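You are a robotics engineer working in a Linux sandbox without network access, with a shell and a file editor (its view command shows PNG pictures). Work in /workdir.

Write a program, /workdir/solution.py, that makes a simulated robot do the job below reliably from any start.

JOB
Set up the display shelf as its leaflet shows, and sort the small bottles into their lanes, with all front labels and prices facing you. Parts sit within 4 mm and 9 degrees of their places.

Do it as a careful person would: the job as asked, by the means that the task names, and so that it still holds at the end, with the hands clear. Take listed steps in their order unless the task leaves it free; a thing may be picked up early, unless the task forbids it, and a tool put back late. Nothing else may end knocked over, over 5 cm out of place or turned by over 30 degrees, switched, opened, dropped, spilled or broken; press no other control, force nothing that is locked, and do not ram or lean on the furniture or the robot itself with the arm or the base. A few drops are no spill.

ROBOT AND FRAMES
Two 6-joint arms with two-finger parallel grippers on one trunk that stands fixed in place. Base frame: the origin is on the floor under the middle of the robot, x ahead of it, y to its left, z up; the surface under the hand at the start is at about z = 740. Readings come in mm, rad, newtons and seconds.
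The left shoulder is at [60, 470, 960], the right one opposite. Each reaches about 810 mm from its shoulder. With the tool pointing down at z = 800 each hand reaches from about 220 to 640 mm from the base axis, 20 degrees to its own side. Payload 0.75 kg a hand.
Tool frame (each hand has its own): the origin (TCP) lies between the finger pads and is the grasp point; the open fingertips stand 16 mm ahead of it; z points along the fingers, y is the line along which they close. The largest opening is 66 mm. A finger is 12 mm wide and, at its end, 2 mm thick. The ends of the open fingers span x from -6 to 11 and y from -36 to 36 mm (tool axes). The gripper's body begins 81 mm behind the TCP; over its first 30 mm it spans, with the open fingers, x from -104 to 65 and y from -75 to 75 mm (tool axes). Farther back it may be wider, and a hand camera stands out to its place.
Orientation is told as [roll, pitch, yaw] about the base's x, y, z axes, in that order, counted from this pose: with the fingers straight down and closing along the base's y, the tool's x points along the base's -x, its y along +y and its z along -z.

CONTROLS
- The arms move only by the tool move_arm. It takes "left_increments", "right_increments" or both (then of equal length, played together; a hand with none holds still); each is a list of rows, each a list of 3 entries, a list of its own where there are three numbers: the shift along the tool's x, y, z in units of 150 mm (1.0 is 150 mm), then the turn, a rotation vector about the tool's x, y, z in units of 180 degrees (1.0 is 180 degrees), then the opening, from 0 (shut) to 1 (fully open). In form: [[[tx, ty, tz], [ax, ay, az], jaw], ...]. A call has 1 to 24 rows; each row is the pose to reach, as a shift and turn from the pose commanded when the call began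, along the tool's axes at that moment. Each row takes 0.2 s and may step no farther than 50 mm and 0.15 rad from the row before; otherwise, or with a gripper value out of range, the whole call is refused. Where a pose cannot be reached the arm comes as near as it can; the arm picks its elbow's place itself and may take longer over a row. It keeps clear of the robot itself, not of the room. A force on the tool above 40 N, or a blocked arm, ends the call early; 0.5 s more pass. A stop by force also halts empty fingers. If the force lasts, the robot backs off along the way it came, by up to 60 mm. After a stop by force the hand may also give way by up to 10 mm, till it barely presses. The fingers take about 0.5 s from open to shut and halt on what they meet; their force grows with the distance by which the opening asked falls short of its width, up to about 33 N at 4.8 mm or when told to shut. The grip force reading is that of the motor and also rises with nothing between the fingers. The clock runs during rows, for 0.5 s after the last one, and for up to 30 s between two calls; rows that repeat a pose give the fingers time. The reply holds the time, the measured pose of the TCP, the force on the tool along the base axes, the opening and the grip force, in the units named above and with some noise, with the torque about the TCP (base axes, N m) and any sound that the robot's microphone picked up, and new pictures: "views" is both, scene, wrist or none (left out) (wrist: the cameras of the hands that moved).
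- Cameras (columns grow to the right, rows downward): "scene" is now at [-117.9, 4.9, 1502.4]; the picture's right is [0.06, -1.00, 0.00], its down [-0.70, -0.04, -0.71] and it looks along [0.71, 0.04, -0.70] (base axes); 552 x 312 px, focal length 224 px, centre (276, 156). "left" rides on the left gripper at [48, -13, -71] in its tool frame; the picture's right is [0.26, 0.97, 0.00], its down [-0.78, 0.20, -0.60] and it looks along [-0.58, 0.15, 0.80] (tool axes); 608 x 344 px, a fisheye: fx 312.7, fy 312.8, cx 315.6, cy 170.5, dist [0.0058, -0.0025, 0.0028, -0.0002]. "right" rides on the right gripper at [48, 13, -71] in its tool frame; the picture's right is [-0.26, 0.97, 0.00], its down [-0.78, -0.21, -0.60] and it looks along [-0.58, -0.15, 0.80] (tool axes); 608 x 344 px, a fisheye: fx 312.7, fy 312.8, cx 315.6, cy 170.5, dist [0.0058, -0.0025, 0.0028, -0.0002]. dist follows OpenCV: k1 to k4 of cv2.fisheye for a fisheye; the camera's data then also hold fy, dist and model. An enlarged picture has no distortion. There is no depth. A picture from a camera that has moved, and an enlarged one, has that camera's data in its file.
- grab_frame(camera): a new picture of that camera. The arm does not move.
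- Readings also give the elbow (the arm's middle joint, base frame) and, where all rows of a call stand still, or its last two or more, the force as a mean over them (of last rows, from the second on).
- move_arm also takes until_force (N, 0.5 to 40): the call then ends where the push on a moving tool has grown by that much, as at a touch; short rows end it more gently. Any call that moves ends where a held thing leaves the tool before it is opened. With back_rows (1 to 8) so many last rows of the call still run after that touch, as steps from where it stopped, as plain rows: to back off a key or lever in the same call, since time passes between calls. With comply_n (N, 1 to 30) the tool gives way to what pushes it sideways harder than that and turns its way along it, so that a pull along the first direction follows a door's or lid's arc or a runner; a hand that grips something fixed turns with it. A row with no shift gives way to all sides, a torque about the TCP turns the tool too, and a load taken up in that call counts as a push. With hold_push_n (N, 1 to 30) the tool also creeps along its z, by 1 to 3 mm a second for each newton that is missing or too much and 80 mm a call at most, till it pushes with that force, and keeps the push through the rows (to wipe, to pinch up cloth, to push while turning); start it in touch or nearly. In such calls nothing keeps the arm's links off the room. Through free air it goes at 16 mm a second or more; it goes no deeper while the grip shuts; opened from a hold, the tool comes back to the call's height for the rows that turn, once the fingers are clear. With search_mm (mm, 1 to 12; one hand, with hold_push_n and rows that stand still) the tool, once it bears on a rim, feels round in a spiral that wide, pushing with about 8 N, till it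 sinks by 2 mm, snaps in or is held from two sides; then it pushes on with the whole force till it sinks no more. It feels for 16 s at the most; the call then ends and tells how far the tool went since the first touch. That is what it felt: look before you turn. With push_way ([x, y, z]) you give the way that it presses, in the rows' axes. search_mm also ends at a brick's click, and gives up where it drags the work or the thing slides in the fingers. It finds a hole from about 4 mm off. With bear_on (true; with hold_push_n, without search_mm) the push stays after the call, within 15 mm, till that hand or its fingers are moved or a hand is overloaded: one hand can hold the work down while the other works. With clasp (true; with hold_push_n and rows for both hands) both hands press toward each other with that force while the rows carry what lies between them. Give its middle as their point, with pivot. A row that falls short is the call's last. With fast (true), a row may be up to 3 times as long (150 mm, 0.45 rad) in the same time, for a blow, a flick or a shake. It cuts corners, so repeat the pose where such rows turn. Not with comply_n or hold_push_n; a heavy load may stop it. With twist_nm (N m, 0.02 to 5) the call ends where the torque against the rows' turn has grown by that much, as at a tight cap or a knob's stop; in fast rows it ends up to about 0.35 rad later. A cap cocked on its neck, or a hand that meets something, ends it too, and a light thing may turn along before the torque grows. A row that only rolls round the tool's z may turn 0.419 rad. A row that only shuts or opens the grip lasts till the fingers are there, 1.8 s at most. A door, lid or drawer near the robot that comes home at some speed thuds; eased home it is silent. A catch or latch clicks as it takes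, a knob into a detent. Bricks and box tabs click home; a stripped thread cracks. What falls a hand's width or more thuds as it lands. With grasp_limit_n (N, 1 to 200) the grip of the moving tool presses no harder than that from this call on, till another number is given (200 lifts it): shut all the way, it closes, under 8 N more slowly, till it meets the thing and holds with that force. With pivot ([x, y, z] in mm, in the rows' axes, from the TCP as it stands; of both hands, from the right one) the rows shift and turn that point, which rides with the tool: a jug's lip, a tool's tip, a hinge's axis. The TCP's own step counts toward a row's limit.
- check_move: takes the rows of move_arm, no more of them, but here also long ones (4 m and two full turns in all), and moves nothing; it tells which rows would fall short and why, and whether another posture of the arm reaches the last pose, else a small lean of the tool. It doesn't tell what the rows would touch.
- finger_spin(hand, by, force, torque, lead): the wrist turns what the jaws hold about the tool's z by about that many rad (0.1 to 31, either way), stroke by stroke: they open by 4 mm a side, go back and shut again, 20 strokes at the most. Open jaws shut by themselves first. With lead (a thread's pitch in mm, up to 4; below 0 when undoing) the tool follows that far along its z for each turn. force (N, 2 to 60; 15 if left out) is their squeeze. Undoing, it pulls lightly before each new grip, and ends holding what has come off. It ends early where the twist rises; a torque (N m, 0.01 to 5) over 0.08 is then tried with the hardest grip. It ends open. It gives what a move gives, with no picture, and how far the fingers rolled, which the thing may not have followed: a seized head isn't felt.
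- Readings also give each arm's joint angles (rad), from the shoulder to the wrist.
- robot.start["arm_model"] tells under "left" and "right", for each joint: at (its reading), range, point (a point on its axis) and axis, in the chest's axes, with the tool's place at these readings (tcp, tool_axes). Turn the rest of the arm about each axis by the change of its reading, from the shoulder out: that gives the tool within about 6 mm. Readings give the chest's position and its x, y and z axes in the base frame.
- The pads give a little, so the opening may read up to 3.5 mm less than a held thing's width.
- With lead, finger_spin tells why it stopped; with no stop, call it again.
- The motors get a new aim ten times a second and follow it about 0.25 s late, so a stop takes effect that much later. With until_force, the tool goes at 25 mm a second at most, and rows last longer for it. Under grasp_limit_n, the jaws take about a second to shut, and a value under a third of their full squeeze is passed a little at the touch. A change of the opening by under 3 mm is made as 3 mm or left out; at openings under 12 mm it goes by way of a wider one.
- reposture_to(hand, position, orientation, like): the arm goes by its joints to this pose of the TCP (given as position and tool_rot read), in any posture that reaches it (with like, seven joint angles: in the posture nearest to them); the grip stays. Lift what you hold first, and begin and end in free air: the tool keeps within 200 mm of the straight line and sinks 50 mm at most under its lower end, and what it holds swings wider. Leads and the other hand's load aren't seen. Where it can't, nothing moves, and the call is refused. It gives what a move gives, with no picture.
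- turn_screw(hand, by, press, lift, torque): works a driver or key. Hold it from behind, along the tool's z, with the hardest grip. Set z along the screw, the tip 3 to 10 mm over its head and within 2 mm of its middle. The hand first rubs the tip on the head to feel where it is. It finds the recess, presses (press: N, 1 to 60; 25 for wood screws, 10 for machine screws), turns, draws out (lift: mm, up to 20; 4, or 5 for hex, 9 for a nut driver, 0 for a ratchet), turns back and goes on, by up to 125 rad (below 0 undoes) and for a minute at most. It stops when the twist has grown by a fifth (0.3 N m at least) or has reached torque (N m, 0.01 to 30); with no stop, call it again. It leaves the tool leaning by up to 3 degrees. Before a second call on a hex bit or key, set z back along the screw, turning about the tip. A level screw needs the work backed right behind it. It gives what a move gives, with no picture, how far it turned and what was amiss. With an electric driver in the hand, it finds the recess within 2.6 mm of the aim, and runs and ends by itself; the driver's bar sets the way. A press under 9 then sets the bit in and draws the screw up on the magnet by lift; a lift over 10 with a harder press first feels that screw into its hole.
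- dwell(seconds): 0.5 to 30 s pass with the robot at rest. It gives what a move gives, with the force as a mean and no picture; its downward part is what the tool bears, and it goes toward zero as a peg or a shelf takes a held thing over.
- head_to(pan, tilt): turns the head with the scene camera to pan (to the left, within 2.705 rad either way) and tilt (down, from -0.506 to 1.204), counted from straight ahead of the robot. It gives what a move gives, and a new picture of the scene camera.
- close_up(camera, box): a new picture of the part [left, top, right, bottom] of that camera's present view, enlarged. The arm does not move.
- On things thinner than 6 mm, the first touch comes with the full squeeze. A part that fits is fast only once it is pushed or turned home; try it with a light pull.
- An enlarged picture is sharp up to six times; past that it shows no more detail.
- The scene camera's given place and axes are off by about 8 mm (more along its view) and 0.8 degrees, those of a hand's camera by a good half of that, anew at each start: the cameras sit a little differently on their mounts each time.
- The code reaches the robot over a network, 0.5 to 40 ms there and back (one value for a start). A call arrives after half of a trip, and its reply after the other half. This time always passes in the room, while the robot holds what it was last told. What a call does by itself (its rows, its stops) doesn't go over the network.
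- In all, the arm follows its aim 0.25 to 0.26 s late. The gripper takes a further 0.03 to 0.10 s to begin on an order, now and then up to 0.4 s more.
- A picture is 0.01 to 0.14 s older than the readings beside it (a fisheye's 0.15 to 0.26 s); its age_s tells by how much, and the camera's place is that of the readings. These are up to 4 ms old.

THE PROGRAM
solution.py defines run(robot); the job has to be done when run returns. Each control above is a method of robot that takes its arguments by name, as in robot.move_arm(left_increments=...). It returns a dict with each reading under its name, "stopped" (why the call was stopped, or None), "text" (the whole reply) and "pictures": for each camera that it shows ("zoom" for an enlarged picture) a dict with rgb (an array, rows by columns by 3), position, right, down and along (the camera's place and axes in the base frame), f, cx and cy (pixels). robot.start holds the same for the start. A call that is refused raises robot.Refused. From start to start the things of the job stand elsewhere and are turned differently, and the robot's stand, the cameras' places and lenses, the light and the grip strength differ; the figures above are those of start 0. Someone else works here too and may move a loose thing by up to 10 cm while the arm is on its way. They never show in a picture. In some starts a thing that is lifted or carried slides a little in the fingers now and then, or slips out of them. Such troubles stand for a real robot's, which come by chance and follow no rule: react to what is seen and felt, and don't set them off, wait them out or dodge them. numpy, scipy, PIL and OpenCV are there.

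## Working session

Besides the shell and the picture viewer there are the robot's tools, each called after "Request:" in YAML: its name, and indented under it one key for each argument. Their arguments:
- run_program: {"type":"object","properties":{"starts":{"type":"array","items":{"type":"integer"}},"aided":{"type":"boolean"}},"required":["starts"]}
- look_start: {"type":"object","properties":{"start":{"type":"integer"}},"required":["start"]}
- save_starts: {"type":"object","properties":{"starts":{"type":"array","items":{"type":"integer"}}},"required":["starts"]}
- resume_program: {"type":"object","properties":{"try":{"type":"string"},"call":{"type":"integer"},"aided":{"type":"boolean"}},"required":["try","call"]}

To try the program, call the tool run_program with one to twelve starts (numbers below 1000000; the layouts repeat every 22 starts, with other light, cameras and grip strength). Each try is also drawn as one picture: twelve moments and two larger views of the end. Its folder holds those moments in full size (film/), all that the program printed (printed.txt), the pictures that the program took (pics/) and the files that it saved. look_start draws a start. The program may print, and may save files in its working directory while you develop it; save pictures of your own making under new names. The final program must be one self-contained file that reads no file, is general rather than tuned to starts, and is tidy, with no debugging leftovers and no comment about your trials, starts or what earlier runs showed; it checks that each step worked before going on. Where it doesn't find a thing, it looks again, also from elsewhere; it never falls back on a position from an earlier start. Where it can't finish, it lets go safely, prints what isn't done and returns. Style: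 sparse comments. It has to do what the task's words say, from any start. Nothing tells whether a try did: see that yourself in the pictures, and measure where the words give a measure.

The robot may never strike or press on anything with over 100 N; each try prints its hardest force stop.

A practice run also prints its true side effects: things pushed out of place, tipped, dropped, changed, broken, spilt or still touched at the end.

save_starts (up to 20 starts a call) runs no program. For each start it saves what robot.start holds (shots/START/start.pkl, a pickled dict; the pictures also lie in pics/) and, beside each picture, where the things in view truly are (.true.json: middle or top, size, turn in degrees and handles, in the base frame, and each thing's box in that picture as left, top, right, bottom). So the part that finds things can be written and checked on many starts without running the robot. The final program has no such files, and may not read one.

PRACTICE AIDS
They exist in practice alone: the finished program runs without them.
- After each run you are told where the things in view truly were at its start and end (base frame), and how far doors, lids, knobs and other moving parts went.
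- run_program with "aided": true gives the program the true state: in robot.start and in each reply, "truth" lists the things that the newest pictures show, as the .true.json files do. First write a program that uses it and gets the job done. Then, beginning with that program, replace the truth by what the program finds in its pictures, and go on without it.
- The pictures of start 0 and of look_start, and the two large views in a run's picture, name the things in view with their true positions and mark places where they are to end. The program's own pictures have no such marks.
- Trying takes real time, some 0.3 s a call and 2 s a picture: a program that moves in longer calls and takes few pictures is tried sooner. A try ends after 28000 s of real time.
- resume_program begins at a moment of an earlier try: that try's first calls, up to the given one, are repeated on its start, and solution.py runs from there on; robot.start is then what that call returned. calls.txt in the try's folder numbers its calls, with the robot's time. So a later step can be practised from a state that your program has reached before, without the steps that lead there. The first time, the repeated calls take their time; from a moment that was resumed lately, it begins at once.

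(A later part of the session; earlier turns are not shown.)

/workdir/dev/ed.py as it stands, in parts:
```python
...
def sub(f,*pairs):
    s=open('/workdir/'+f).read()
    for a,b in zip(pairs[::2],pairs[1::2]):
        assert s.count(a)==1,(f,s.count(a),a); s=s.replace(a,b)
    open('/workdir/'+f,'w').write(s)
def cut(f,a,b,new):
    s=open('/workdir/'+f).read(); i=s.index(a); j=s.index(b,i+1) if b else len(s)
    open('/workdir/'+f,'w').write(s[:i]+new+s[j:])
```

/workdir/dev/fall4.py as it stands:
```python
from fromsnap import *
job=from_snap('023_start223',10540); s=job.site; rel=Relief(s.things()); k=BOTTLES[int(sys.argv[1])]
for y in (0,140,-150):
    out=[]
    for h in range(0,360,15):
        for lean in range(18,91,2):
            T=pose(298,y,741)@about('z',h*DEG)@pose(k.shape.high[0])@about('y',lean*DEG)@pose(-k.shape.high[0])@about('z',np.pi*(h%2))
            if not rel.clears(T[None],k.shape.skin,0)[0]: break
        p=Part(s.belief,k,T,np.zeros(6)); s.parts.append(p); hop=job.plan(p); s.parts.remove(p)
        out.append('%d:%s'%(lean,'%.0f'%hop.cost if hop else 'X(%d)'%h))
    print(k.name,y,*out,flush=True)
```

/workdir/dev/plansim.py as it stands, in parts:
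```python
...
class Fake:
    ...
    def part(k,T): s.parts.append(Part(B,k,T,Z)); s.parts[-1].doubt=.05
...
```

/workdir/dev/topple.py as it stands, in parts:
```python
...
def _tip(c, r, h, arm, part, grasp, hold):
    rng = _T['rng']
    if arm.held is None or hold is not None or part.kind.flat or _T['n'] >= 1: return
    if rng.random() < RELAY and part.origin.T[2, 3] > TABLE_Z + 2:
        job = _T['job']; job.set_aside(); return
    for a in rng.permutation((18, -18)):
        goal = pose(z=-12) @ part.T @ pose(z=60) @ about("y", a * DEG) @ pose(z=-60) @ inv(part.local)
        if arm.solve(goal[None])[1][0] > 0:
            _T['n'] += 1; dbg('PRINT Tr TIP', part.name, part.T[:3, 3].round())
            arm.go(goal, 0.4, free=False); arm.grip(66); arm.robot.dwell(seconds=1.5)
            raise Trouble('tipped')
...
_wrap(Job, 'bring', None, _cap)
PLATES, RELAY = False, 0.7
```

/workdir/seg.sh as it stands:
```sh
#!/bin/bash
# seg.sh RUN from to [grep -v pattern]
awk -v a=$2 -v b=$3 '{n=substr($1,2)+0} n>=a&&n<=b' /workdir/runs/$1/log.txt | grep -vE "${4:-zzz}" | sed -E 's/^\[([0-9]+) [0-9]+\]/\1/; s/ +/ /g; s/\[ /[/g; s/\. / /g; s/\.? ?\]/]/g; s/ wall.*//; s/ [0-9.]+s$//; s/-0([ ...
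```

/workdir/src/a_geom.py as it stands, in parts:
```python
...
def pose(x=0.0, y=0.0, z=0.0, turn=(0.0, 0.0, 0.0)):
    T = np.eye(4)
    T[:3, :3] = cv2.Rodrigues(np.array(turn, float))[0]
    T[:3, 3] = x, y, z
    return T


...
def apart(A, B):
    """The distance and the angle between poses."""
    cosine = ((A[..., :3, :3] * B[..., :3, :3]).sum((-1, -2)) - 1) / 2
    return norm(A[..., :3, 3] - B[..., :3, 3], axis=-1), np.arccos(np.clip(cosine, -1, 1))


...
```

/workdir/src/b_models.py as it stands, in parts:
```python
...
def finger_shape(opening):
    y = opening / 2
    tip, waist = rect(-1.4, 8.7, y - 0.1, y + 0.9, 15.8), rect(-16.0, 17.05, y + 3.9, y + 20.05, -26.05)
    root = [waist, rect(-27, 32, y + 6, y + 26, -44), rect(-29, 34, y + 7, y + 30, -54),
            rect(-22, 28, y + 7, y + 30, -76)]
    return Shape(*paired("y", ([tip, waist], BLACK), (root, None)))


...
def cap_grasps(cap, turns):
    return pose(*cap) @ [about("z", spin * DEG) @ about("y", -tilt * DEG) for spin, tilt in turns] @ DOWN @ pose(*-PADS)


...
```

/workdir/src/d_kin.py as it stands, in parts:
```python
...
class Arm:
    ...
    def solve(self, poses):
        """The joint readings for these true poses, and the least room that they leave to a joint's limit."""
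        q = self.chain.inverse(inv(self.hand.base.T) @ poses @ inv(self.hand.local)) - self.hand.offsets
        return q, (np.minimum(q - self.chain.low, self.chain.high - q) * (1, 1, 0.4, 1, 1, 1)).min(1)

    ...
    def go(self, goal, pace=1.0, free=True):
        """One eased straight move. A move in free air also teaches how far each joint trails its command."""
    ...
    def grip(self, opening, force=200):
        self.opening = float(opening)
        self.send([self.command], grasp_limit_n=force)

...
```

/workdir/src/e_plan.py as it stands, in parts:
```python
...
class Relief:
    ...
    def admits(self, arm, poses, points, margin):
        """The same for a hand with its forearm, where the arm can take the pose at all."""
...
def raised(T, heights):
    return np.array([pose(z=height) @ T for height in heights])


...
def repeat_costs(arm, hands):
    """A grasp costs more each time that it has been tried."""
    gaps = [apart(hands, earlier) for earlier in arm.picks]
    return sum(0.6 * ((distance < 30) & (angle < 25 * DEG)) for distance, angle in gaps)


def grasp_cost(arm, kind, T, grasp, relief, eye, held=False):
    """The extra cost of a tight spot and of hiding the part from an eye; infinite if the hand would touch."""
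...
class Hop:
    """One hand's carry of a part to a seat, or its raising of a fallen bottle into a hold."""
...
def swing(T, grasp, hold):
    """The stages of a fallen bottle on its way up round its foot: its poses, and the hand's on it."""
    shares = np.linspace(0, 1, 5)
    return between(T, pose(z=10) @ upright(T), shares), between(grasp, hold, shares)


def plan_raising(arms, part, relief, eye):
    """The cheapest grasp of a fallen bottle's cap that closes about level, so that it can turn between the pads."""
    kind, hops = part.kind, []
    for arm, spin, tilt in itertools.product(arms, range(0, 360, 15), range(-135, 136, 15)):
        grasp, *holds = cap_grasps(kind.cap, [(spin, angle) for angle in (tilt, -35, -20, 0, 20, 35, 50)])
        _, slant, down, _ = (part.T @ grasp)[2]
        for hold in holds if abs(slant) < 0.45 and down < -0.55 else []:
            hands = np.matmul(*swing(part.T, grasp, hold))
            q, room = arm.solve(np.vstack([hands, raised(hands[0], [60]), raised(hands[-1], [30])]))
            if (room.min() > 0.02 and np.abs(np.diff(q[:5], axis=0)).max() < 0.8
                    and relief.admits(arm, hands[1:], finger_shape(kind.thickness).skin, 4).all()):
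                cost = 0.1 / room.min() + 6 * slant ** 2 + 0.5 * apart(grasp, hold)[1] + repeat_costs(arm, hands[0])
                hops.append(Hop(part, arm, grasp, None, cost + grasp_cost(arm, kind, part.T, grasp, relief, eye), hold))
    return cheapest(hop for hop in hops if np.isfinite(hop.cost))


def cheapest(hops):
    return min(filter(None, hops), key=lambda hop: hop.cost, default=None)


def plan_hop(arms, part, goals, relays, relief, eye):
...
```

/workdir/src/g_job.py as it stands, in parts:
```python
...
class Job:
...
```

```bash
cd /workdir/dev; python3 - <<'EOF'
from ed import *
sub('src/e_plan.py','''        grasp, *holds = cap_grasps(kind.cap, [(spin, angle) for angle in (tilt, -35, -20, 0, 20, 35, 50)])
''','''        grasp, *holds = cap_grasps(kind.cap, [(spin, angle) for angle in (tilt, -35, -20, 0, 20, 35, 50)]) @ pose(z=depth)
''','''    for arm, spin, tilt in itertools.product(arms, range(0, 360, 15), range(-135, 136, 15)):''','''    for arm, spin, tilt, depth in itertools.product(arms, range(0, 360, 15), range(-135, 136, 15), (1, -3)):''',
'abs(slant) < 0.45','abs(slant) < 0.6','''+ repeat_costs(arm, hands[0])''','''+ repeat_costs(arm, hands[0]) - depth / 3''')
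EOF
python3 fall4.py 0 > /tmp/a.txt & python3 fall4.py 3; wait; cat /tmp/a.txt
```

```text
floor cleaner 0 50:1 50:1 50:0 58:1 64:0 88:2 90:2 90:2 90:X(120) 62:3 50:1 48:1 48:1 48:1 50:1 60:2 90:X(240) 90:2 90:1 90:2 64:0 56:0 52:0 50:1
floor cleaner 140 50:0 66:1 62:0 62:-0 62:-0 64:-0 88:1 90:2 90:X(120) 62:3 50:0 48:0 48:1 48:0 50:0 60:2 90:6 90:2 90:1 90:3 64:1 56:1 50:0 52:0
floor cleaner -150 50:0 50:0 52:0 56:0 64:1 90:3 90:1 90:1 90:X(120) 62:2 50:0 48:0 48:1 48:0 50:1 60:2 90:X(240) 90:2 84:1 78:0 78:-0 82:1 52:-0 50:-0
toilet cleaner 0 50:1 50:1 54:1 58:1 90:X(60) 90:3 90:2 90:3 90:X(120) 64:4 54:4 54:X(165) 52:5 52:5 56:3 64:X(225) 90:X(240) 90:3 90:2 90:3 70:3 66:2 54:1 50:1
toilet cleaner 140 54:1 70:1 66:1 64:1 64:1 70:1 90:2 90:2 90:X(120) 64:4 54:3 54:X(165) 52:4 52:4 56:3 64:X(225) 90:7 90:2 90:1 90:2 68:3 66:2 54:1 54:1
toilet cleaner -150 52:1 52:1 54:1 58:1 74:5 90:4 90:1 90:2 90:X(120) 64:2 54:3 54:X(165) 52:4 52:5 56:3 64:X(225) 90:X(240) 90:2 88:4 80:2 78:1 82:1 54:1 52:1
```

```bash
cd /workdir/dev; python3 - <<'EOF'
from ed import *
cut('src/e_plan.py','def plan_raising(','def cheapest','''def plan_raising(arms, part, relief, eye):
    """The cheapest grasp of a fallen bottle's cap that closes about level, so that it can turn between the pads."""
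    kind, hops = part.kind, []
    for arm, spin, tilt, depth in itertools.product(arms, range(0, 360, 15), range(-135, 136, 15), (1, -3)):
        grasp, *holds = cap_grasps(kind.cap, itertools.product([spin], (tilt, -35, -20, 0, 20, 35, 50))) @ pose(z=depth)
        _, slant, down, _ = (part.T @ grasp)[2]
        if abs(slant) > 0.6 or down > -0.55:
            continue
        cost = grasp_cost(arm, kind, part.T, grasp, relief, eye) + repeat_costs(arm, part.T @ grasp)
        for hold in holds if np.isfinite(cost) else []:
            hands = np.matmul(*swing(part.T, grasp, hold))
            q, room = arm.solve(np.vstack([raised(hands[0], [60]), hands, raised(hands[-1], [30])]))
            if (room.min() > 0.02 and np.abs(np.diff(q, axis=0)).max() < 0.8
                    and relief.admits(arm, hands[1:], finger_shape(kind.thickness).skin, 4).all()):
                strain = 0.1 / room.min() + 6 * slant ** 2 + 0.5 * apart(grasp, hold)[1] - depth / 3
                hops.append(Hop(part, arm, grasp, None, cost + strain, hold))
    return cheapest(hops)


''')
sub('dev/topple.py','arm.grip(66); arm.robot.dwell(seconds=1.5)','arm.grip(66); arm.go(pose(z=45) @ arm.hand.T, 0.6, free=False); arm.robot.dwell(seconds=1.5)','PLATES, RELAY = False, 0.7','''_loose = Job.loose
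Job.loose = lambda job: [p for p in _loose(job) if PLATES or not p.kind.flat]
PLATES, RELAY = False, 1.0''')
EOF
cd ..; ./build.sh dev/debug.py dev/topple.py; cd dev; time python3 fall3.py 026_start10:128
```

```text
2167 solution.py
('left', np.float64(5.0))
026_start10:128 cap [193.46 143.02 828.31] axis [-0.84 -0.17  0.52] est-true [-0.41 -0.38  4.3 ] plat dist -1.9 true -3.2 [178.54 144.2   84.55]
   186 [ 77  38   5  23   6  28 108] [13 13  2  9  3  9 13]
real	0m2.057s
user	0m1.783s
sys	0m0.136s
```

Request:
run_program:
  starts: [0,10,1,2]
  aided: true

```text
start 0: the program ran to its end; ended at 266 s after 186 calls; force stops 0; side effects: none; picture: runs/027_start0/film.png
truly, at the start (base frame, mm): lane divider middle [298.0, 275.0, 775.0], turned -107.0 degrees; lane divider middle [330.0, 265.0, 775.0], turned -107.0 degrees; lane divider middle [363.0, 255.0, 775.0], turned -107.0 degrees; front guard middle [679.0, 77.0, 768.0], turned -88.0 degrees; toilet cleaner ticket middle [436.0, -293.0, 771.0], turned -96.0 degrees; bathroom cleaner ticket middle [399.0, -193.0, 771.0], turned -96.0 degrees; bleach ticket middle [389.0, -288.0, 771.0], turned -96.0 degrees; floor cleaner ticket middle [447.0, -198.0, 771.0], turned -96.0 degrees; small bleach bottle middle [573.0, 516.0, 837.0], turned 53.0 degrees; small toilet cleaner bottle middle [577.0, 429.0, 829.0], turned -79.0 degrees; small floor cleaner bottle middle [582.0, 340.0, 829.0], turned 85.0 degrees; small bathroom cleaner bottle middle [651.0, 520.0, 829.0], turned -101.0 degrees; small toilet cleaner bottle middle [656.0, 431.0, 829.0], turned 108.0 degrees; small bleach bottle middle [660.0, 344.0, 837.0], turned -157.0 degrees; small bathroom cleaner bottle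 middle [567.0, -182.0, 829.0], turned 95.0 degrees; small floor cleaner bottle middle [565.0, -270.0, 829.0], turned -101.0 degrees
truly, at the end (base frame, mm): lane divider middle [298.0, 275.0, 775.0], turned -107.0 degrees; lane divider middle [330.0, 265.0, 775.0], turned -107.0 degrees; lane divider middle [363.0, 255.0, 775.0], turned -107.0 degrees; front guard middle [679.0, 77.0, 768.0], turned -88.0 degrees; toilet cleaner ticket middle [436.0, -293.0, 771.0], turned -96.0 degrees; bathroom cleaner ticket middle [399.0, -193.0, 771.0], turned -96.0 degrees; bleach ticket middle [389.0, -288.0, 771.0], turned -96.0 degrees; floor cleaner ticket middle [447.0, -198.0, 771.0], turned -96.0 degrees; small bleach bottle middle [573.0, 516.0, 837.0], turned 53.0 degrees; small toilet cleaner bottle middle [296.0, 129.0, 760.0], turned -85.0 degrees; small floor cleaner bottle middle [582.0, 340.0, 829.0], turned 85.0 degrees; small bathroom cleaner bottle middle [651.0, 520.0, 829.0], turned -101.0 degrees; small toilet cleaner bottle middle [656.0, 431.0, 829.0], turned 108.0 degrees; small bleach bottle middle [660.0, 344.0, 837.0], turned -157.0 degrees; small bathroom cleaner bottle middle [567.0, -182.0, 829.0], turned 95.0 degrees; small floor cleaner bottle middle [565.0, -270.0, 829.0], turned -101.0 degrees
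Stopped: the toilet cleaner does not get in the back of lane 1.
Stopped: the toilet cleaner is not seen in the fingers.
Not done: the toilet cleaner in the back of lane 1, the bathroom cleaner in the back of lane 2, the bleach in the back of lane 3, the floor cleaner in

start 10: the program ran to its end; ended at 358 s after 249 calls; force stops 0; side effects: none; picture: runs/027_start10/film.png
truly, at the start (base frame, mm): lane divider middle [283.0, 365.0, 775.0], turned -71.0 degrees; lane divider middle [315.0, 376.0, 775.0], turned -71.0 degrees; lane divider middle [347.0, 386.0, 775.0], turned -71.0 degrees; front guard middle [638.0, 66.0, 768.0], turned -88.0 degrees; toilet cleaner ticket middle [329.0, -249.0, 771.0], turned -91.0 degrees; bathroom cleaner ticket middle [283.0, -152.0, 771.0], turned -91.0 degrees; bleach ticket middle [281.0, -248.0, 771.0], turned -91.0 degrees; floor cleaner ticket middle [331.0, -153.0, 771.0], turned -91.0 degrees; small bleach bottle middle [518.0, 481.0, 837.0], turned 51.0 degrees; small toilet cleaner bottle middle [519.0, 394.0, 829.0], turned -81.0 degrees; small floor cleaner bottle middle [521.0, 304.0, 829.0], turned 83.0 degrees; small bathroom cleaner bottle middle [596.0, 482.0, 829.0], turned -103.0 degrees; small toilet cleaner bottle middle [598.0, 393.0, 829.0], turned 106.0 degrees; small bleach bottle middle [599.0, 306.0, 837.0], turned -159.0 degrees; small bathroom cleaner bottle middle [539.0, -194.0, 829.0], turned 94.0 degrees; small floor cleaner bottle middle [536.0, -282.0, 829.0], turned -102.0 degrees
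truly, at the end (base frame, mm): lane divider middle [283.0, 365.0, 775.0], turned -71.0 degrees; lane divider middle [315.0, 376.0, 775.0], turned -71.0 degrees; lane divider middle [347.0, 386.0, 775.0], turned -71.0 degrees; front guard middle [638.0, 66.0, 768.0], turned -88.0 degrees; toilet cleaner ticket middle [329.0, -249.0, 771.0], turned -91.0 degrees; bathroom cleaner ticket middle [283.0, -152.0, 771.0], turned -91.0 degrees; bleach ticket middle [281.0, -248.0, 771.0], turned -91.0 degrees; floor cleaner ticket middle [331.0, -153.0, 771.0], turned -91.0 degrees; small bleach bottle middle [518.0, 481.0, 837.0], turned 51.0 degrees; small toilet cleaner bottle middle [247.0, 114.0, 760.0], turned 33.0 degrees; small floor cleaner bottle middle [521.0, 304.0, 829.0], turned 83.0 degrees; small bathroom cleaner bottle middle [596.0, 482.0, 829.0], turned -103.0 degrees; small toilet cleaner bottle middle [598.0, 393.0, 829.0], turned 106.0 degrees; small bleach bottle middle [599.0, 306.0, 837.0], turned -159.0 degrees; small bathroom cleaner bottle middle [539.0, -194.0, 829.0], turned 94.0 degrees; small floor cleaner bottle middle [536.0, -282.0, 829.0], turned -102.0 degrees
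Stopped: the toilet cleaner does not get in the back of lane 1.
Stopped: the toilet cleaner is not seen in the fingers.
Not done: the toilet cleaner in the back of lane 1, the bathroom cleaner in the back of lane 2, the bleach in the back of lane 3, the floor cleaner in

start 1: the program ran to its end; ended at 263 s after 212 calls; force stops 0; side effects: shelf toilet0 is still touched; picture: runs/027_start1/film.png
truly, at the start (base frame, mm): lane divider middle [266.0, 258.0, 775.0], turned -91.0 degrees; lane divider middle [300.0, 258.0, 775.0], turned -91.0 degrees; lane divider middle [334.0, 257.0, 775.0], turned -91.0 degrees; front guard middle [644.0, 61.0, 768.0], turned -94.0 degrees; toilet cleaner ticket middle [410.0, -286.0, 771.0], turned -104.0 degrees; bathroom cleaner ticket middle [386.0, -181.0, 771.0], turned -104.0 degrees; bleach ticket middle [363.0, -274.0, 771.0], turned -104.0 degrees; floor cleaner ticket middle [433.0, -192.0, 771.0], turned -104.0 degrees; small bleach bottle middle [524.0, 525.0, 837.0], turned 49.0 degrees; small toilet cleaner bottle middle [523.0, 438.0, 829.0], turned -83.0 degrees; small floor cleaner bottle middle [523.0, 349.0, 829.0], turned 81.0 degrees; small bathroom cleaner bottle middle [602.0, 524.0, 829.0], turned -105.0 degrees; small toilet cleaner bottle middle [602.0, 435.0, 829.0], turned 104.0 degrees; small bleach bottle middle [601.0, 348.0, 837.0], turned -161.0 degrees; small bathroom cleaner bottle middle [547.0, -195.0, 829.0], turned 97.0 degrees; small floor cleaner bottle middle [548.0, -283.0, 829.0], turned -99.0 degrees
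truly, at the end (base frame, mm): lane divider middle [266.0, 258.0, 775.0], turned -91.0 degrees; lane divider middle [300.0, 258.0, 775.0], turned -91.0 degrees; lane divider middle [334.0, 257.0, 775.0], turned -91.0 degrees; front guard middle [644.0, 61.0, 768.0], turned -94.0 degrees; toilet cleaner ticket middle [410.0, -286.0, 771.0], turned -104.0 degrees; bathroom cleaner ticket middle [386.0, -181.0, 771.0], turned -104.0 degrees; bleach ticket middle [363.0, -274.0, 771.0], turned -104.0 degrees; floor cleaner ticket middle [433.0, -192.0, 771.0], turned -104.0 degrees; small bleach bottle middle [525.0, 525.0, 837.0], turned 49.0 degrees; small toilet cleaner bottle middle [234.0, 88.0, 801.0], turned -87.0 degrees; small floor cleaner bottle middle [523.0, 348.0, 829.0], turned 81.0 degrees; small bathroom cleaner bottle middle [603.0, 524.0, 829.0], turned -105.0 degrees; small toilet cleaner bottle middle [602.0, 435.0, 829.0], turned 104.0 degrees; small bleach bottle middle [601.0, 348.0, 837.0], turned -161.0 degrees; small bathroom cleaner bottle middle [547.0, -195.0, 829.0], turned 97.0 degrees; small floor cleaner bottle middle [548.0, -283.0, 829.0], turned -99.0 degrees
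Stopped: the toilet cleaner does not get in the back of lane 1.
Not done: the toilet cleaner in the back of lane 1, the bathroom cleaner in the back of lane 2, the bleach in the back of lane 3, the floor cleaner in

start 2: the program ran to its end; ended at 600 s after 469 calls; force stops 0; side effects: none; picture: runs/027_start2/film.png
truly, at the start (base frame, mm): lane divider middle [338.0, 462.0, 775.0], turned -89.0 degrees; lane divider middle [372.0, 462.0, 775.0], turned -89.0 degrees; lane divider middle [406.0, 463.0, 775.0], turned -89.0 degrees; front guard middle [637.0, 179.0, 768.0], turned -89.0 degrees; toilet cleaner ticket middle [383.0, -162.0, 771.0], turned -66.0 degrees; bathroom cleaner ticket middle [300.0, -95.0, 771.0], turned -66.0 degrees; bleach ticket middle [339.0, -182.0, 771.0], turned -66.0 degrees; floor cleaner ticket middle [343.0, -75.0, 771.0], turned -66.0 degrees; small bleach bottle middle [539.0, 603.0, 837.0], turned 43.0 degrees; small toilet cleaner bottle middle [529.0, 517.0, 829.0], turned -89.0 degrees; small floor cleaner bottle middle [518.0, 428.0, 829.0], turned 75.0 degrees; small bathroom cleaner bottle middle [617.0, 593.0, 829.0], turned -111.0 degrees; small toilet cleaner bottle middle [606.0, 505.0, 829.0], turned 98.0 degrees; small bleach bottle middle [596.0, 419.0, 837.0], turned -167.0 degrees; small bathroom cleaner bottle middle [546.0, -84.0, 829.0], turned 102.0 degrees; small floor cleaner bottle middle [554.0, -172.0, 829.0], turned -94.0 degrees
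truly, at the end (base frame, mm): lane divider middle [338.0, 462.0, 775.0], turned -89.0 degrees; lane divider middle [372.0, 462.0, 775.0], turned -89.0 degrees; lane divider middle [406.0, 463.0, 775.0], turned -89.0 degrees; front guard middle [637.0, 179.0, 768.0], turned -89.0 degrees; toilet cleaner ticket middle [382.0, -162.0, 771.0], turned -64.0 degrees; bathroom cleaner ticket middle [235.0, -122.0, 742.0], turned -87.0 degrees; bleach ticket middle [339.0, -183.0, 771.0], turned -65.0 degrees; floor cleaner ticket middle [341.0, -77.0, 771.0], turned -65.0 degrees; small bleach bottle middle [292.0, -16.0, 770.0], turned -162.0 degrees; small toilet cleaner bottle middle [542.0, 280.0, 841.0], turned -88.0 degrees; small floor cleaner bottle middle [518.0, 428.0, 829.0], turned 75.0 degrees; small bathroom cleaner bottle middle [541.0, 203.0, 841.0], turned -90.0 degrees; small toilet cleaner bottle middle [606.0, 505.0, 829.0], turned 98.0 degrees; small bleach bottle middle [596.0, 419.0, 837.0], turned -167.0 degrees; small bathroom cleaner bottle middle [546.0, -84.0, 829.0], turned 102.0 degrees; small floor cleaner bottle middle [554.0, -172.0, 829.0], turned -94.0 degrees
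Stopped: the bleach does not get in the back of lane 3.
Not done: the bleach in the back of lane 3, the floor cleaner in the back of lane 4.
```

```bash
cd /workdir; ls runs | tail -8; rm -rf runs/027*/pics; wc -l src/*.py; cat ev.sh last.sh; df -h . | tail -1
```

```text
026_start0
026_start10
026_start5
026_start8
027_start0
027_start1
027_start10
027_start2
   273 src/a_geom.py
   162 src/b_models.py
    36 src/b_products.py
   260 src/c_vision.py
    49 src/c_wide.py
   213 src/d_kin.py
   236 src/e_plan.py
   348 src/f_site.py
   487 src/g_job.py
  2064 total
#!/bin/bash
# ev.sh RUN [pattern]
grep -E "${2:-SEARCH|PICK|SLID|DONE|PRINT|TEXT|REVIEW|Trace|Error}" /workdir/runs/$1/log.txt | sed -E 's/ +/ /g; s/\[ /[/g; s/\. / /g; s/\.\]/]/g; s/ wall.*//' | cut -c1-${3:-170}
#!/bin/bash
# last.sh RUN from to : like seg.sh, but one line per look (all shares + final error)
/workdir/seg.sh $1 $2 $3 "things|plan" 200 | awk '$2=="fit"{ for(i=4;i<=NF;i++) if($i ~ /^(-?\.[0-9]+|None|0|1\.0)$/){sh=$i;break}; s=s" "substr($3,1,1)sh; n=$1; if(c++<2){e=$0; if(!sub(/.* e \[/,"e [",e)) e=""}; next} {if(s){print n s,e; s="";c=0}; print} END{if(s)print n s,e}' | cut -c1-${4:-120}
/dev/vda        252G   13G   69G  16% /
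```

```bash
cd /workdir; cat src/g_job.py
```

```text
# ---------------------------------------------------------------- handling

SLIDE, CREEP = spread(1, 0.1, 7, 0.1, 3, 0.2), spread(0.3, 0.1, 0.7, 0.12, 0.5, 0.15)


def grip_axes(part):
    """A frame between the pads, in a held part's axes: y is across the pads and z is the way that it would slide."""
    down = -part.parent.T[2, :3]
    return inv(part.local) @ pose(*PADS) @ about("y", np.arctan2(down[0], down[2]))


def barely_held(part):
    return apply(inv(part.local), PADS)[2] > (part.shape.high[2] - 1 if part.kind.flat else part.kind.cap[2] + 9)


def seat_under(part):
    approach, play = (SLOT_APPROACH, SLOT_PLAY) if part.kind.flat else (TABLE_APPROACH, BOTTLE_PLAY)
    return Seat(part.parent, part.local, approach, play)


def wander(part):
    """How a part may be off when it is left alone: a plate within its slot's plane, a bottle on its floor."""
    if part.kind.flat:
        return spread(0.3, 2, 2, 1.5, 0.7, 0.2)
    return spread(3, 3, 3, 1.5, 1.5, 3) if part.fallen else spread(2, 2, 0.3, 0.5, 0.5, 3)


def foot_of(part):
    half = part.shape.high[1] if part.kind.flat else 0
    return np.array([(0, half, 0), (0, -half, 0)])


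def foot_error(part, seat):
    """How far the ends of a part's foot are from their places, in the seat's axes."""
    return apply(inv(seat.T) @ part.T, foot_of(part)) - foot_of(part)


def hangs_over(part, seat):
    return np.abs(foot_error(part, seat)[:, :2]).max() < 8 and apart(part.T, seat.T)[1] < 12 * DEG


def holding_at(part, seat, offset):
    """The hand's pose that has a held part at an offset from its seat. A plate's free end keeps off the slot's end."""
    hold = inv(part.local)
    return seat.at(offset) @ pose(y=np.clip(hold[1, 3] / 130, -0.8, 0.8)) @ hold


def sits(part, seat, distance, degrees):
    middle = pose(z=part.shape.high[2] / 2)
    off, angle = apart(part.T @ middle, seat.T @ middle)
    return off < distance and angle < degrees * DEG


def pinched(kind, local):
    """A part's pose in the hand, once the fingers have centred it and squared it to their pads."""
    if kind.flat:
        pivot = PADS - local[:3, 0] * apply(inv(local), PADS)[0]
        turn = np.cross(local[:3, 0], (0, np.sign(local[1, 0]), 0))
    else:
        pivot, turn = apply(local, kind.cap), np.cross(local[:3, 2], local[:3, 2] * (1, 0, 1))
    return pose(*pivot * (1, 0, 1), turn=turn) @ pose(*-pivot) @ local


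def hover(part, hand):
    """The hand's pose lifted till its fingertips are clear above a part."""
    tips = apply(hand, finger_shape(0).edges[:, 0])[:, 2].min()
    return pose(z=np.clip(apply(part.T, part.shape.skin)[:, 2].max() + 14 - tips, 25, 70)) @ hand


class Handler:
    """Moves the hands, and picks up and puts down parts."""

    def __init__(self, site):
        self.site, self.arms, self.resting = site, site.arms, set()

    def clear_view(self):
        for arm in self.arms:
            here = arm.hand.T[:2, 3]
            arm.go(pose(*here - 80 * unit(here - arm.shoulder[:2, 3]), 1080) @ DOWN, free=False)
            arm.go(arm.rest, free=False)
            arm.anchor()
            self.resting.add(arm)

    def travel(self, arm, goal, margins=(18, 10, 4)):
        """Moves an empty hand to a pose, with the other arm out of the way."""
        if goal is not arm.rest:
            self.rest(*(other for other in self.arms if other is not arm))
            self.resting.discard(arm)
        relief = Relief(self.site.things())
        for margin in margins:
            path = find_path(arm, arm.hand.T, goal, arm.hand.shape.skin, relief, margin)
            if path:
                for waypoint in legs(arm, path + [goal]):
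                    arm.go(waypoint, 1.0 if margin > 15 else 0.5)
                return
        raise Trouble(f"the {arm.side} hand has no free way")

    def rest(self, *arms):
        for arm in arms:
            if arm not in self.resting:
                self.travel(arm, arm.rest)
                arm.anchor()
                self.resting.add(arm)

    def calibrate(self, arm):
        """Looks at the fingers and the shelf from several postures, which shows the arm's and its camera's errors."""
        site, side = self.site, np.sign(arm.shoulder[1, 3])
        views = [(-70, 110, 190, 0, -5), (-10, 170, 160, -70, 0), (-60, 40, 150, 25, 0), (-70, 120, 110, -40, 25),
                 (-40, 130, 130, -20, -15), (-90, 150, 170, -30, 10), (-50, 90, 210, 10, 0)]
        seen = 0
        for x, y, z, spin, tilt in views:
            goal = site.fixtures["shelf"].T @ pose(x, side * y, z) @ about("z", side * spin * DEG)
            goal = goal @ about("y", -tilt * DEG) @ DOWN
            for _ in range(8):
                if arm.solve(goal[None])[1][0] < 0.12:
                    away = unit(goal[:3, 3] - arm.shoulder[:3, 3])
                    goal[:3, :3] = pose(turn=np.cross(away, (0, 0, 0.12)))[:3, :3] @ goal[:3, :3]
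                    goal[:2, 3] -= 12 * away[:2]
            margin = 25 if seen else 45
            goals = raised(goal, range(0, 100, 10))
            free = Relief(site.things()).admits(arm, goals, arm.hand.shape.skin, margin)
            if not free.any():
                continue
            self.travel(arm, goals[free.argmax()], (margin, margin - 8))
            shot = site.hand_shot(arm)
            fingers = fit(shot, [arm.hand], lambda: [(arm.hand.shape, arm.hand.T)], 0.5) or 0
            seen += (site.fit(shot, site.landmarks(), 0.6) or 0) >= 0.6 and fingers >= 0.5
            if seen == 4:
                return
        if seen < 2:
            raise Trouble(f"the {arm.side} hand's camera does not find the shelf")

    def settle(self, arm, goal, points, tolerance, tries=5):
        """Corrects the hand till these points of it are where the goal has them; height counts less."""
        for _ in range(tries):
            off = norm((apply(goal, points) - apply(arm.hand.T, points)) * (1, 1, 0.45), axis=-1).max()
            if off < tolerance and apart(goal, arm.hand.T)[1] < 1.5 * DEG:
                break
            arm.go(goal, 0.35)

    def misses(self, arm, part, *leeway):
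        """Looks at a part with the head's and the hand's camera; tells whether it is missing where it should show."""
        site = self.site
        return site.spot([site.scene_shot(part), site.hand_look(arm)], part, *leeway) is False

    def advance(self, hop):
        if hop.arm.held is None:
            self.pick(hop.arm, hop.part, hop.grasp, hop.hold)
        elif hangs_over(hop.part, hop.seat) or self.carry(hop.arm, hop.seat):
            self.put(hop.arm, hop.seat)

    def pick(self, arm, part, grasp, hold):
        site, kind, planned, fallen = self.site, part.kind, part.T, part.fallen
        arm.picks.append(part.T @ grasp)
        arm.opening = approach_opening(kind, grasp)
        self.travel(arm, hover(part, part.T @ grasp))
        part.loosen(wander(part) if fallen else spread(0.5, 0.5, 0.1, 0.1, 0.1, 0.3))
        if self.misses(arm, part, wander(part) if fallen else spread(3, 3, 0.1, 0.1, 0.1, 4)):
            site.parts.remove(part)
            raise Trouble(f"the {part.name} is not where it was")
        if apart(part.T, planned)[0] > 8 or apart(part.T, planned)[1] > 10 * DEG:
            return
        self.settle(arm, hover(part, part.T @ grasp), (0, 0, 10), 3.0)
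        self.settle(arm, part.T @ grasp, (0, 0, 10), 1.5)
        if not arm.squeeze(kind):
            self.back_off(arm, part)
            site.parts.remove(part)
            raise Trouble(f"the fingers missed the {part.name}")
        arm.held, part.origin = part, seat_under(part)
        part.reset(pinched(kind, inv(arm.hand.T) @ part.T), np.zeros(6), arm.hand)
        part.loosen(spread(1, 0.6, 1, 0.7, 1.5, 0.4 if kind.flat else 1.5), inv(part.local))
        if fallen:
            self.swing_up(arm, hold)
        arm.go(pose(z=30) @ arm.hand.T, 0.25, free=False)
        self.look_at_held(arm)
        if barely_held(part):
            self.put(arm, part.origin)

    def swing_up(self, arm, hold):
        """Raises a fallen bottle in a grip so light that it turns upright between the pads."""
        part = arm.held
        poses, grasps = swing(part.T, inv(part.local), hold)
        part.origin = Seat(None, pose(z=self.site.floor_at(part.T) - part.T[2, 3]) @ upright(part.T),
                           TABLE_APPROACH, BOTTLE_PLAY)
        arm.squeeze(part.kind, 8)
        for T, grasp in zip(poses[1:], grasps[1:]):
            part.local = inv(grasp)
            part.loosen(spread(1, 0.1, 1.5, 1, 5, 2), grip_axes(part))
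            arm.go(T @ grasp, 0.3, free=False)
        arm.squeeze(part.kind)

    def look_at_held(self, arm):
        part = arm.held
        part.loosen(CREEP * (1 if part.kind.flat else 2), grip_axes(part))
        if arm.width < arm.opening + 0.8 or self.misses(arm, part, SLIDE, grip_axes(part), 0.3):
            raise Trouble(f"the {part.name} is not seen in the fingers")

    def carry(self, arm, seat):
        """Brings a held part over a seat; tells whether it stayed as it was in the fingers."""
        part, held = arm.held, arm.held.local
        for margin in (18, 12, 8):
            path = carry_path(arm, part.kind, arm.hand.T, inv(held), seat, Relief(self.site.things(part)), margin)
            for waypoint in legs(arm, path or []):
                arm.go(waypoint, 0.7 if margin > 10 else 0.4)
                self.look_at_held(arm)
                if apart(held, part.local)[0] > 6 or apart(held, part.local)[1] > 8 * DEG:
                    return False
            if path:
                return True
        raise Trouble(f"there is no free way for the {part.name}")

    def put(self, arm, seat):
        """Lines a held part up and lowers it. A plate that does not go in is tried a little along its slot."""
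        part = arm.held
        allowed = np.array((3.5, 7, 3.5) if part.kind.flat else (1.8, 1.8, 4.5) if seat.holder else (9, 9, 4.5))
        way_in = seat.approach[1:][-2 if hangs_over(part, seat) else 0:]
        for attempt, along in enumerate((0, 1.5, -1.5, 3, -3)):
            shift = np.abs(seat.local[:3, 1]) * along * part.kind.flat
            for offset in seat.approach[-2:] if attempt else way_in:
                self.line_up(arm, seat, shift + offset, 2.0)
                self.look_at_held(arm)
                self.line_up(arm, seat, shift + offset, 1.0 if offset is seat.approach[-1] else 2.0)
            if (self.lower(arm, seat, shift) < allowed + 0.4 * attempt).all():
                return self.release(arm, seat)
            arm.go(pose(z=seat.approach[-2][2] - foot_error(part, seat)[:, 2].min()) @ arm.hand.T, 0.25, free=False)
            part.loosen(spread(0.7, 0.1, 2, 0.3, 2.5, 0.2), grip_axes(part))
            self.look_at_held(arm)
        raise Trouble(f"the {part.name} does not go into its place")

    def line_up(self, arm, seat, offset, tolerance):
        part = arm.held
        self.settle(arm, holding_at(part, seat, offset), apply(part.local, foot_of(part)), tolerance, 7)

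    def lower(self, arm, seat, shift):
        """Lowers a held part in stages till it holds the hand back; gives how far it then is off its seat."""
        part, left, aim = arm.held, seat.approach[-1][2], 0
        for _ in range(7):
            aim = max(left - 12, aim - 4 if aim < 0 else -4)
            goal = holding_at(part, seat, shift + (0, 0, aim))
            arm.go(goal, 0.15, free=False)
            lag = (arm.hand.T - goal)[2, 3]
            if aim > 10:
                self.look_at_held(arm)
            left = foot_error(part, seat)[:, 2].mean()
            if lag > 10.5 or (lag > 3 and left < (2 if part.kind.flat else 4.5)):
                break
        self.look_at_held(arm)
        error = foot_error(part, seat)
        return np.r_[np.abs(error[:, :2]).max(0), max(left, *error[:, 2])]

    def release(self, arm, seat):
        part, arm.held = arm.held, None
        base = np.eye(4) if seat.holder is None else seat.holder.T
        part.reset(inv(base) @ part.T, spread(1.5, 1.5, 1.5, 2, 2, 2), seat.holder)
        part.pin(seat.holder, seat.local, seat.play)
        if seat.holder is self.site.fixtures["shelf"]:
            self.site.shelved.add(part.kind)
        arm.go(arm.hand.T, free=False)
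        self.back_off(arm, part)
        if self.misses(arm, part, wander(part)):
            self.site.parts.remove(part)
            raise Trouble(f"the {part.name} did not stay where it was put")

    def back_off(self, arm, part):
        above = part.shape.skin[part.shape.skin[:, 2] > apply(inv(part.T) @ arm.hand.T, PADS)[2]]
        width = 2 * np.abs(apply(inv(arm.hand.T) @ part.T, above)[:, 1]).max(initial=arm.width / 2)
        arm.grip(np.clip(width + (8 if part.kind.flat else 14), approach_opening(part.kind), FULL_OPENING))
        arm.go(hover(part, arm.hand.T), 0.35)

    def let_go(self, arm):
        part, arm.held = arm.held, None
        part.reset(part.T, UPRIGHT)
        self.back_off(arm, part)


def legs(arm, path):
    return [waypoint for last, waypoint in zip([arm.hand.T] + path, path) if not np.allclose(last, waypoint, atol=1e-3)]


# ---------------------------------------------------------------- the job

def both_ways(kind, seats):
    return [seat.turned(angle) for seat in seats for angle in (0, np.pi)[:1 + kind.reversible]]


@dataclass(eq=False)
class Step:
    kind: Kind
    seat: Seat
    place: str
    part: Part = None

    def met_by(self, part, distance, degrees):
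        return any(sits(part, seat, distance, degrees) for seat in both_ways(self.kind, [self.seat]))


class Job:
    def __init__(self, robot):
        self.site = Site(robot)
        self.arms, self.handler, self.steps, self.dropped = self.site.arms, Handler(self.site), [], set()

    def run(self):
        self.handler.clear_view()
        complete = self.site.search(self.site.overview())
        if "shelf" not in self.site.fixtures or self.site.order is None:
            complete = self.look_around()
        if "shelf" not in self.site.fixtures or self.site.order is None:
            raise Trouble("the shelf or its leaflet is not to be found")
        for arm in self.arms:
            self.handler.calibrate(arm)
        if not complete:
            self.look_around()
        self.steps = self.leaflet_steps()
        for _ in range(2 * len(self.steps)):
            if self.pending():
                self.do(self.pending()[0])
                if not self.pending():
                    self.review()

    def pending(self):
        return [step for step in self.steps if not step.part]

    def leaflet_steps(self):
        """Within each of the leaflet's steps the place farthest from the stock comes first."""
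        site, shelf = self.site, self.site.fixtures["shelf"]
        dividers = [Step(DIVIDER, site.slots(DIVIDER)[lane], f"right of lane {lane + 1}") for lane in range(3)]
        guard = [Step(GUARD, site.slots(GUARD)[0], "in its slot")]
        tickets, bottles = [], []
        for lane, k in enumerate(site.order):
            tickets.append(Step(TICKETS[k], site.slots(TICKETS[k])[lane], f"at lane {lane + 1}"))
            for x, row in zip(BOTTLE_XS, ("back", "middle", "front")):
                seat = Seat(shelf, pose(x, LANES[lane], DECK) @ pose(*BOTTLES[k].origin), LANE_APPROACH, BOTTLE_PLAY)
                bottles.append(Step(BOTTLES[k], seat, f"in the {row} of lane {lane + 1}"))
        for group, name in ((dividers, "divider stand"), (tickets, "ticket stand")):
            group.sort(key=lambda step: -apart(step.seat.T, site.fixtures.get(name, shelf).T)[0])
        return dividers + guard + tickets + bottles

    def relays(self, part):
        """Free seats where a part can be set down for a new grip: slots for plates, bare table for bottles."""
        site = self.site
        if part.kind.flat:
            aim = self.pending()[0].seat
            return both_ways(part.kind, [seat for seat in site.slots(part.kind)
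                                         if site.is_free(seat.T, part) and apart(seat.T, aim.T)[0] > 15])
        places = np.array([pose(*place) for place in site.bare]).reshape(-1, 4, 4)
        places = places[Relief(site.things(part)).clears(places, np.array([(0, 0, 61)]), 60)]
        chosen = {norm(places[:, :2, 3] - (290, y), axis=1).argmin() for y in (-160, 0, 160) if len(places)}
        places = [places[k] @ turn for k in chosen for turn in turns_on(0, range(0, 360, 30))]
        places += [part.origin.T] if isinstance(part.parent, Hand) else []
        return [Seat(None, place, TABLE_APPROACH, BOTTLE_PLAY) for place in places]

    def plan(self, part, goals=None, without=None):
        """The next hop toward the goals or, without goals, onto any relay seat."""
        relays, relief, eye = self.relays(part), Relief(self.site.things(part, without)), self.site.camera.T[:3, 3]
        if part.fallen:
            return plan_raising(self.arms, part, relief, eye)
        if goals is None:
            goals, relays = relays, []
        return plan_hop(self.arms, part, goals, relays, relief, eye) if goals else None

    def choose(self, parts, goals):
        """The cheapest hop for one of these parts; if all are hemmed in, one that takes a neighbour away."""
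        hop = cheapest(self.plan(part, goals) for part in parts)
        if hop or self.carrier():
            return hop
        pairs = [(part, other) for part in parts for other in self.loose() if 0 < apart(part.T, other.T)[0] < 180]
        pairs = [(part, other) for part, other in pairs if self.plan(part, goals, other)] or pairs
        return cheapest(self.plan(other) for _, other in pairs)

    def loose(self):
        return [part for part in self.site.parts if all(part is not step.part for step in self.steps)]

    def carrier(self):
        return next((arm for arm in self.arms if arm.held), None)

    def do(self, step):
        """Works on a step through its troubles; after every second one the part is gripped anew."""
        for arm in self.arms:
            arm.picks.clear()
        for attempt in range(8):
            try:
                if attempt:
                    self.recover()
                if attempt % 2 == 0:
                    self.set_aside()
                return self.bring(step)
            except Trouble as trouble:
                print(f"Trouble: {trouble}.")
        raise Trouble(f"the {step.kind.name} does not get {step.place}")

    def bring(self, step):
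        """Plans and makes one move after another till a part sits in the step's place."""
        for moves in range(16):
            arm, allowed = self.carrier(), 3.5 if step.kind.flat else min(2.1 + 0.1 * moves, 3.2)
            parts = [arm.held] if arm else [part for part in self.loose() if part.kind is step.kind]
            step.part = next((part for part in parts if not arm and step.met_by(part, allowed, 6)), None)
            if step.part:
                return
            parts = [part for part in parts if part.fallen or step.met_by(part, 30, 360)] or parts
            goals = both_ways(step.kind, [step.seat])
            if arm and arm.held.kind is not step.kind:
                goals = [seat for seat in self.relays(arm.held) if apart(seat.T, arm.held.origin.T)[0] > 60]
            hop = self.choose(parts, goals)
            if not hop:
                break
            self.handler.advance(hop)
        raise Trouble(f"no {step.kind.name} can be brought {step.place}")

    def set_aside(self):
        """Puts what a hand holds on a relay seat."""
        for _ in range(4):
            hop = self.carrier() and self.plan(self.carrier().held)
            if hop:
                self.handler.advance(hop)

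    def recover(self):
        """Feels whether a held part is still there; with empty hands, checks everything."""
        arm = self.carrier()
        if arm:
            part = arm.held
            if arm.squeeze(part.kind):
                return part.loosen(SLIDE, grip_axes(part))
            self.dropped.add(part.kind)
            try:
                self.handler.let_go(arm)
                self.handler.rest(arm)
            finally:
                self.site.parts.remove(part)
        self.review()
        for kind in filter(self.site.lacks, self.dropped):
            raise Trouble(f"the {kind.name} slipped out and is not to be found")

    def review(self):
        """Checks every part with the arms out of the way, and searches for those that are gone."""
        site = self.site
        self.handler.rest(*self.arms)
        waiting = list(site.parts)
        while waiting:
            group = [part for part in waiting if apart(part.T, waiting[0].T)[0] < 220]
            shot = site.scene_shot(*group)
            for part in group:
                waiting.remove(part)
                if site.spot([shot], part, wander(part)) is False:
                    site.parts.remove(part)
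        for step in self.steps:
            if step.part not in site.parts or not step.met_by(step.part, 5 if step.kind.flat else 3.3, 7.5):
                step.part = None
        if any(map(site.lacks, STOCK)):
            self.look_around()

    def look_around(self):
        """Searches with the head's camera, and then with the hands' cameras from above."""
        site = self.site
        self.handler.rest(*self.arms)
        if site.search(site.overview(), bool(self.steps)):
            return True
        for arm, (x, y, spin) in itertools.product(self.arms, ((480, 420, 0), (440, 200, -40), (280, 300, 0))):
            side = np.sign(arm.shoulder[1, 3])
            self.handler.travel(arm, pose(x, side * y, 1040) @ about("z", side * spin * DEG) @ about("y", 0.1) @ DOWN)
            if site.search(site.hand_look(arm), bool(self.steps)):
                return True
        return False

    def leave(self):
        """Sets down what a hand still holds, as low as it can, and clears the hands."""
        for arm in self.arms:
            if arm.held:
                part = arm.held
                lower = raised(arm.hand.T, range(0, -300, -3))
                points = np.vstack([arm.hand.shape.skin, apply(part.local, part.shape.skin)])
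                free = Relief(self.site.things(part)).admits(arm, lower, points, 0)
                arm.go(lower[max(free.argmin() - 1, 0)], 0.3, free=False)
                self.handler.let_go(arm)
        self.handler.rest(*self.arms)


def run(robot):
    job = Job(robot)
    for stage in (job.run, job.set_aside, job.leave):
        try:
            stage()
        except (Trouble, robot.Refused, np.linalg.LinAlgError) as trouble:
            print(f"Stopped: {trouble}.")
    undone = [f"the {step.kind.name} {step.place}" for step in job.pending()] if job.steps else ["the whole job"]
    print(f"Not done: {', '.join(undone)}." if undone else "The display is set up.")
```

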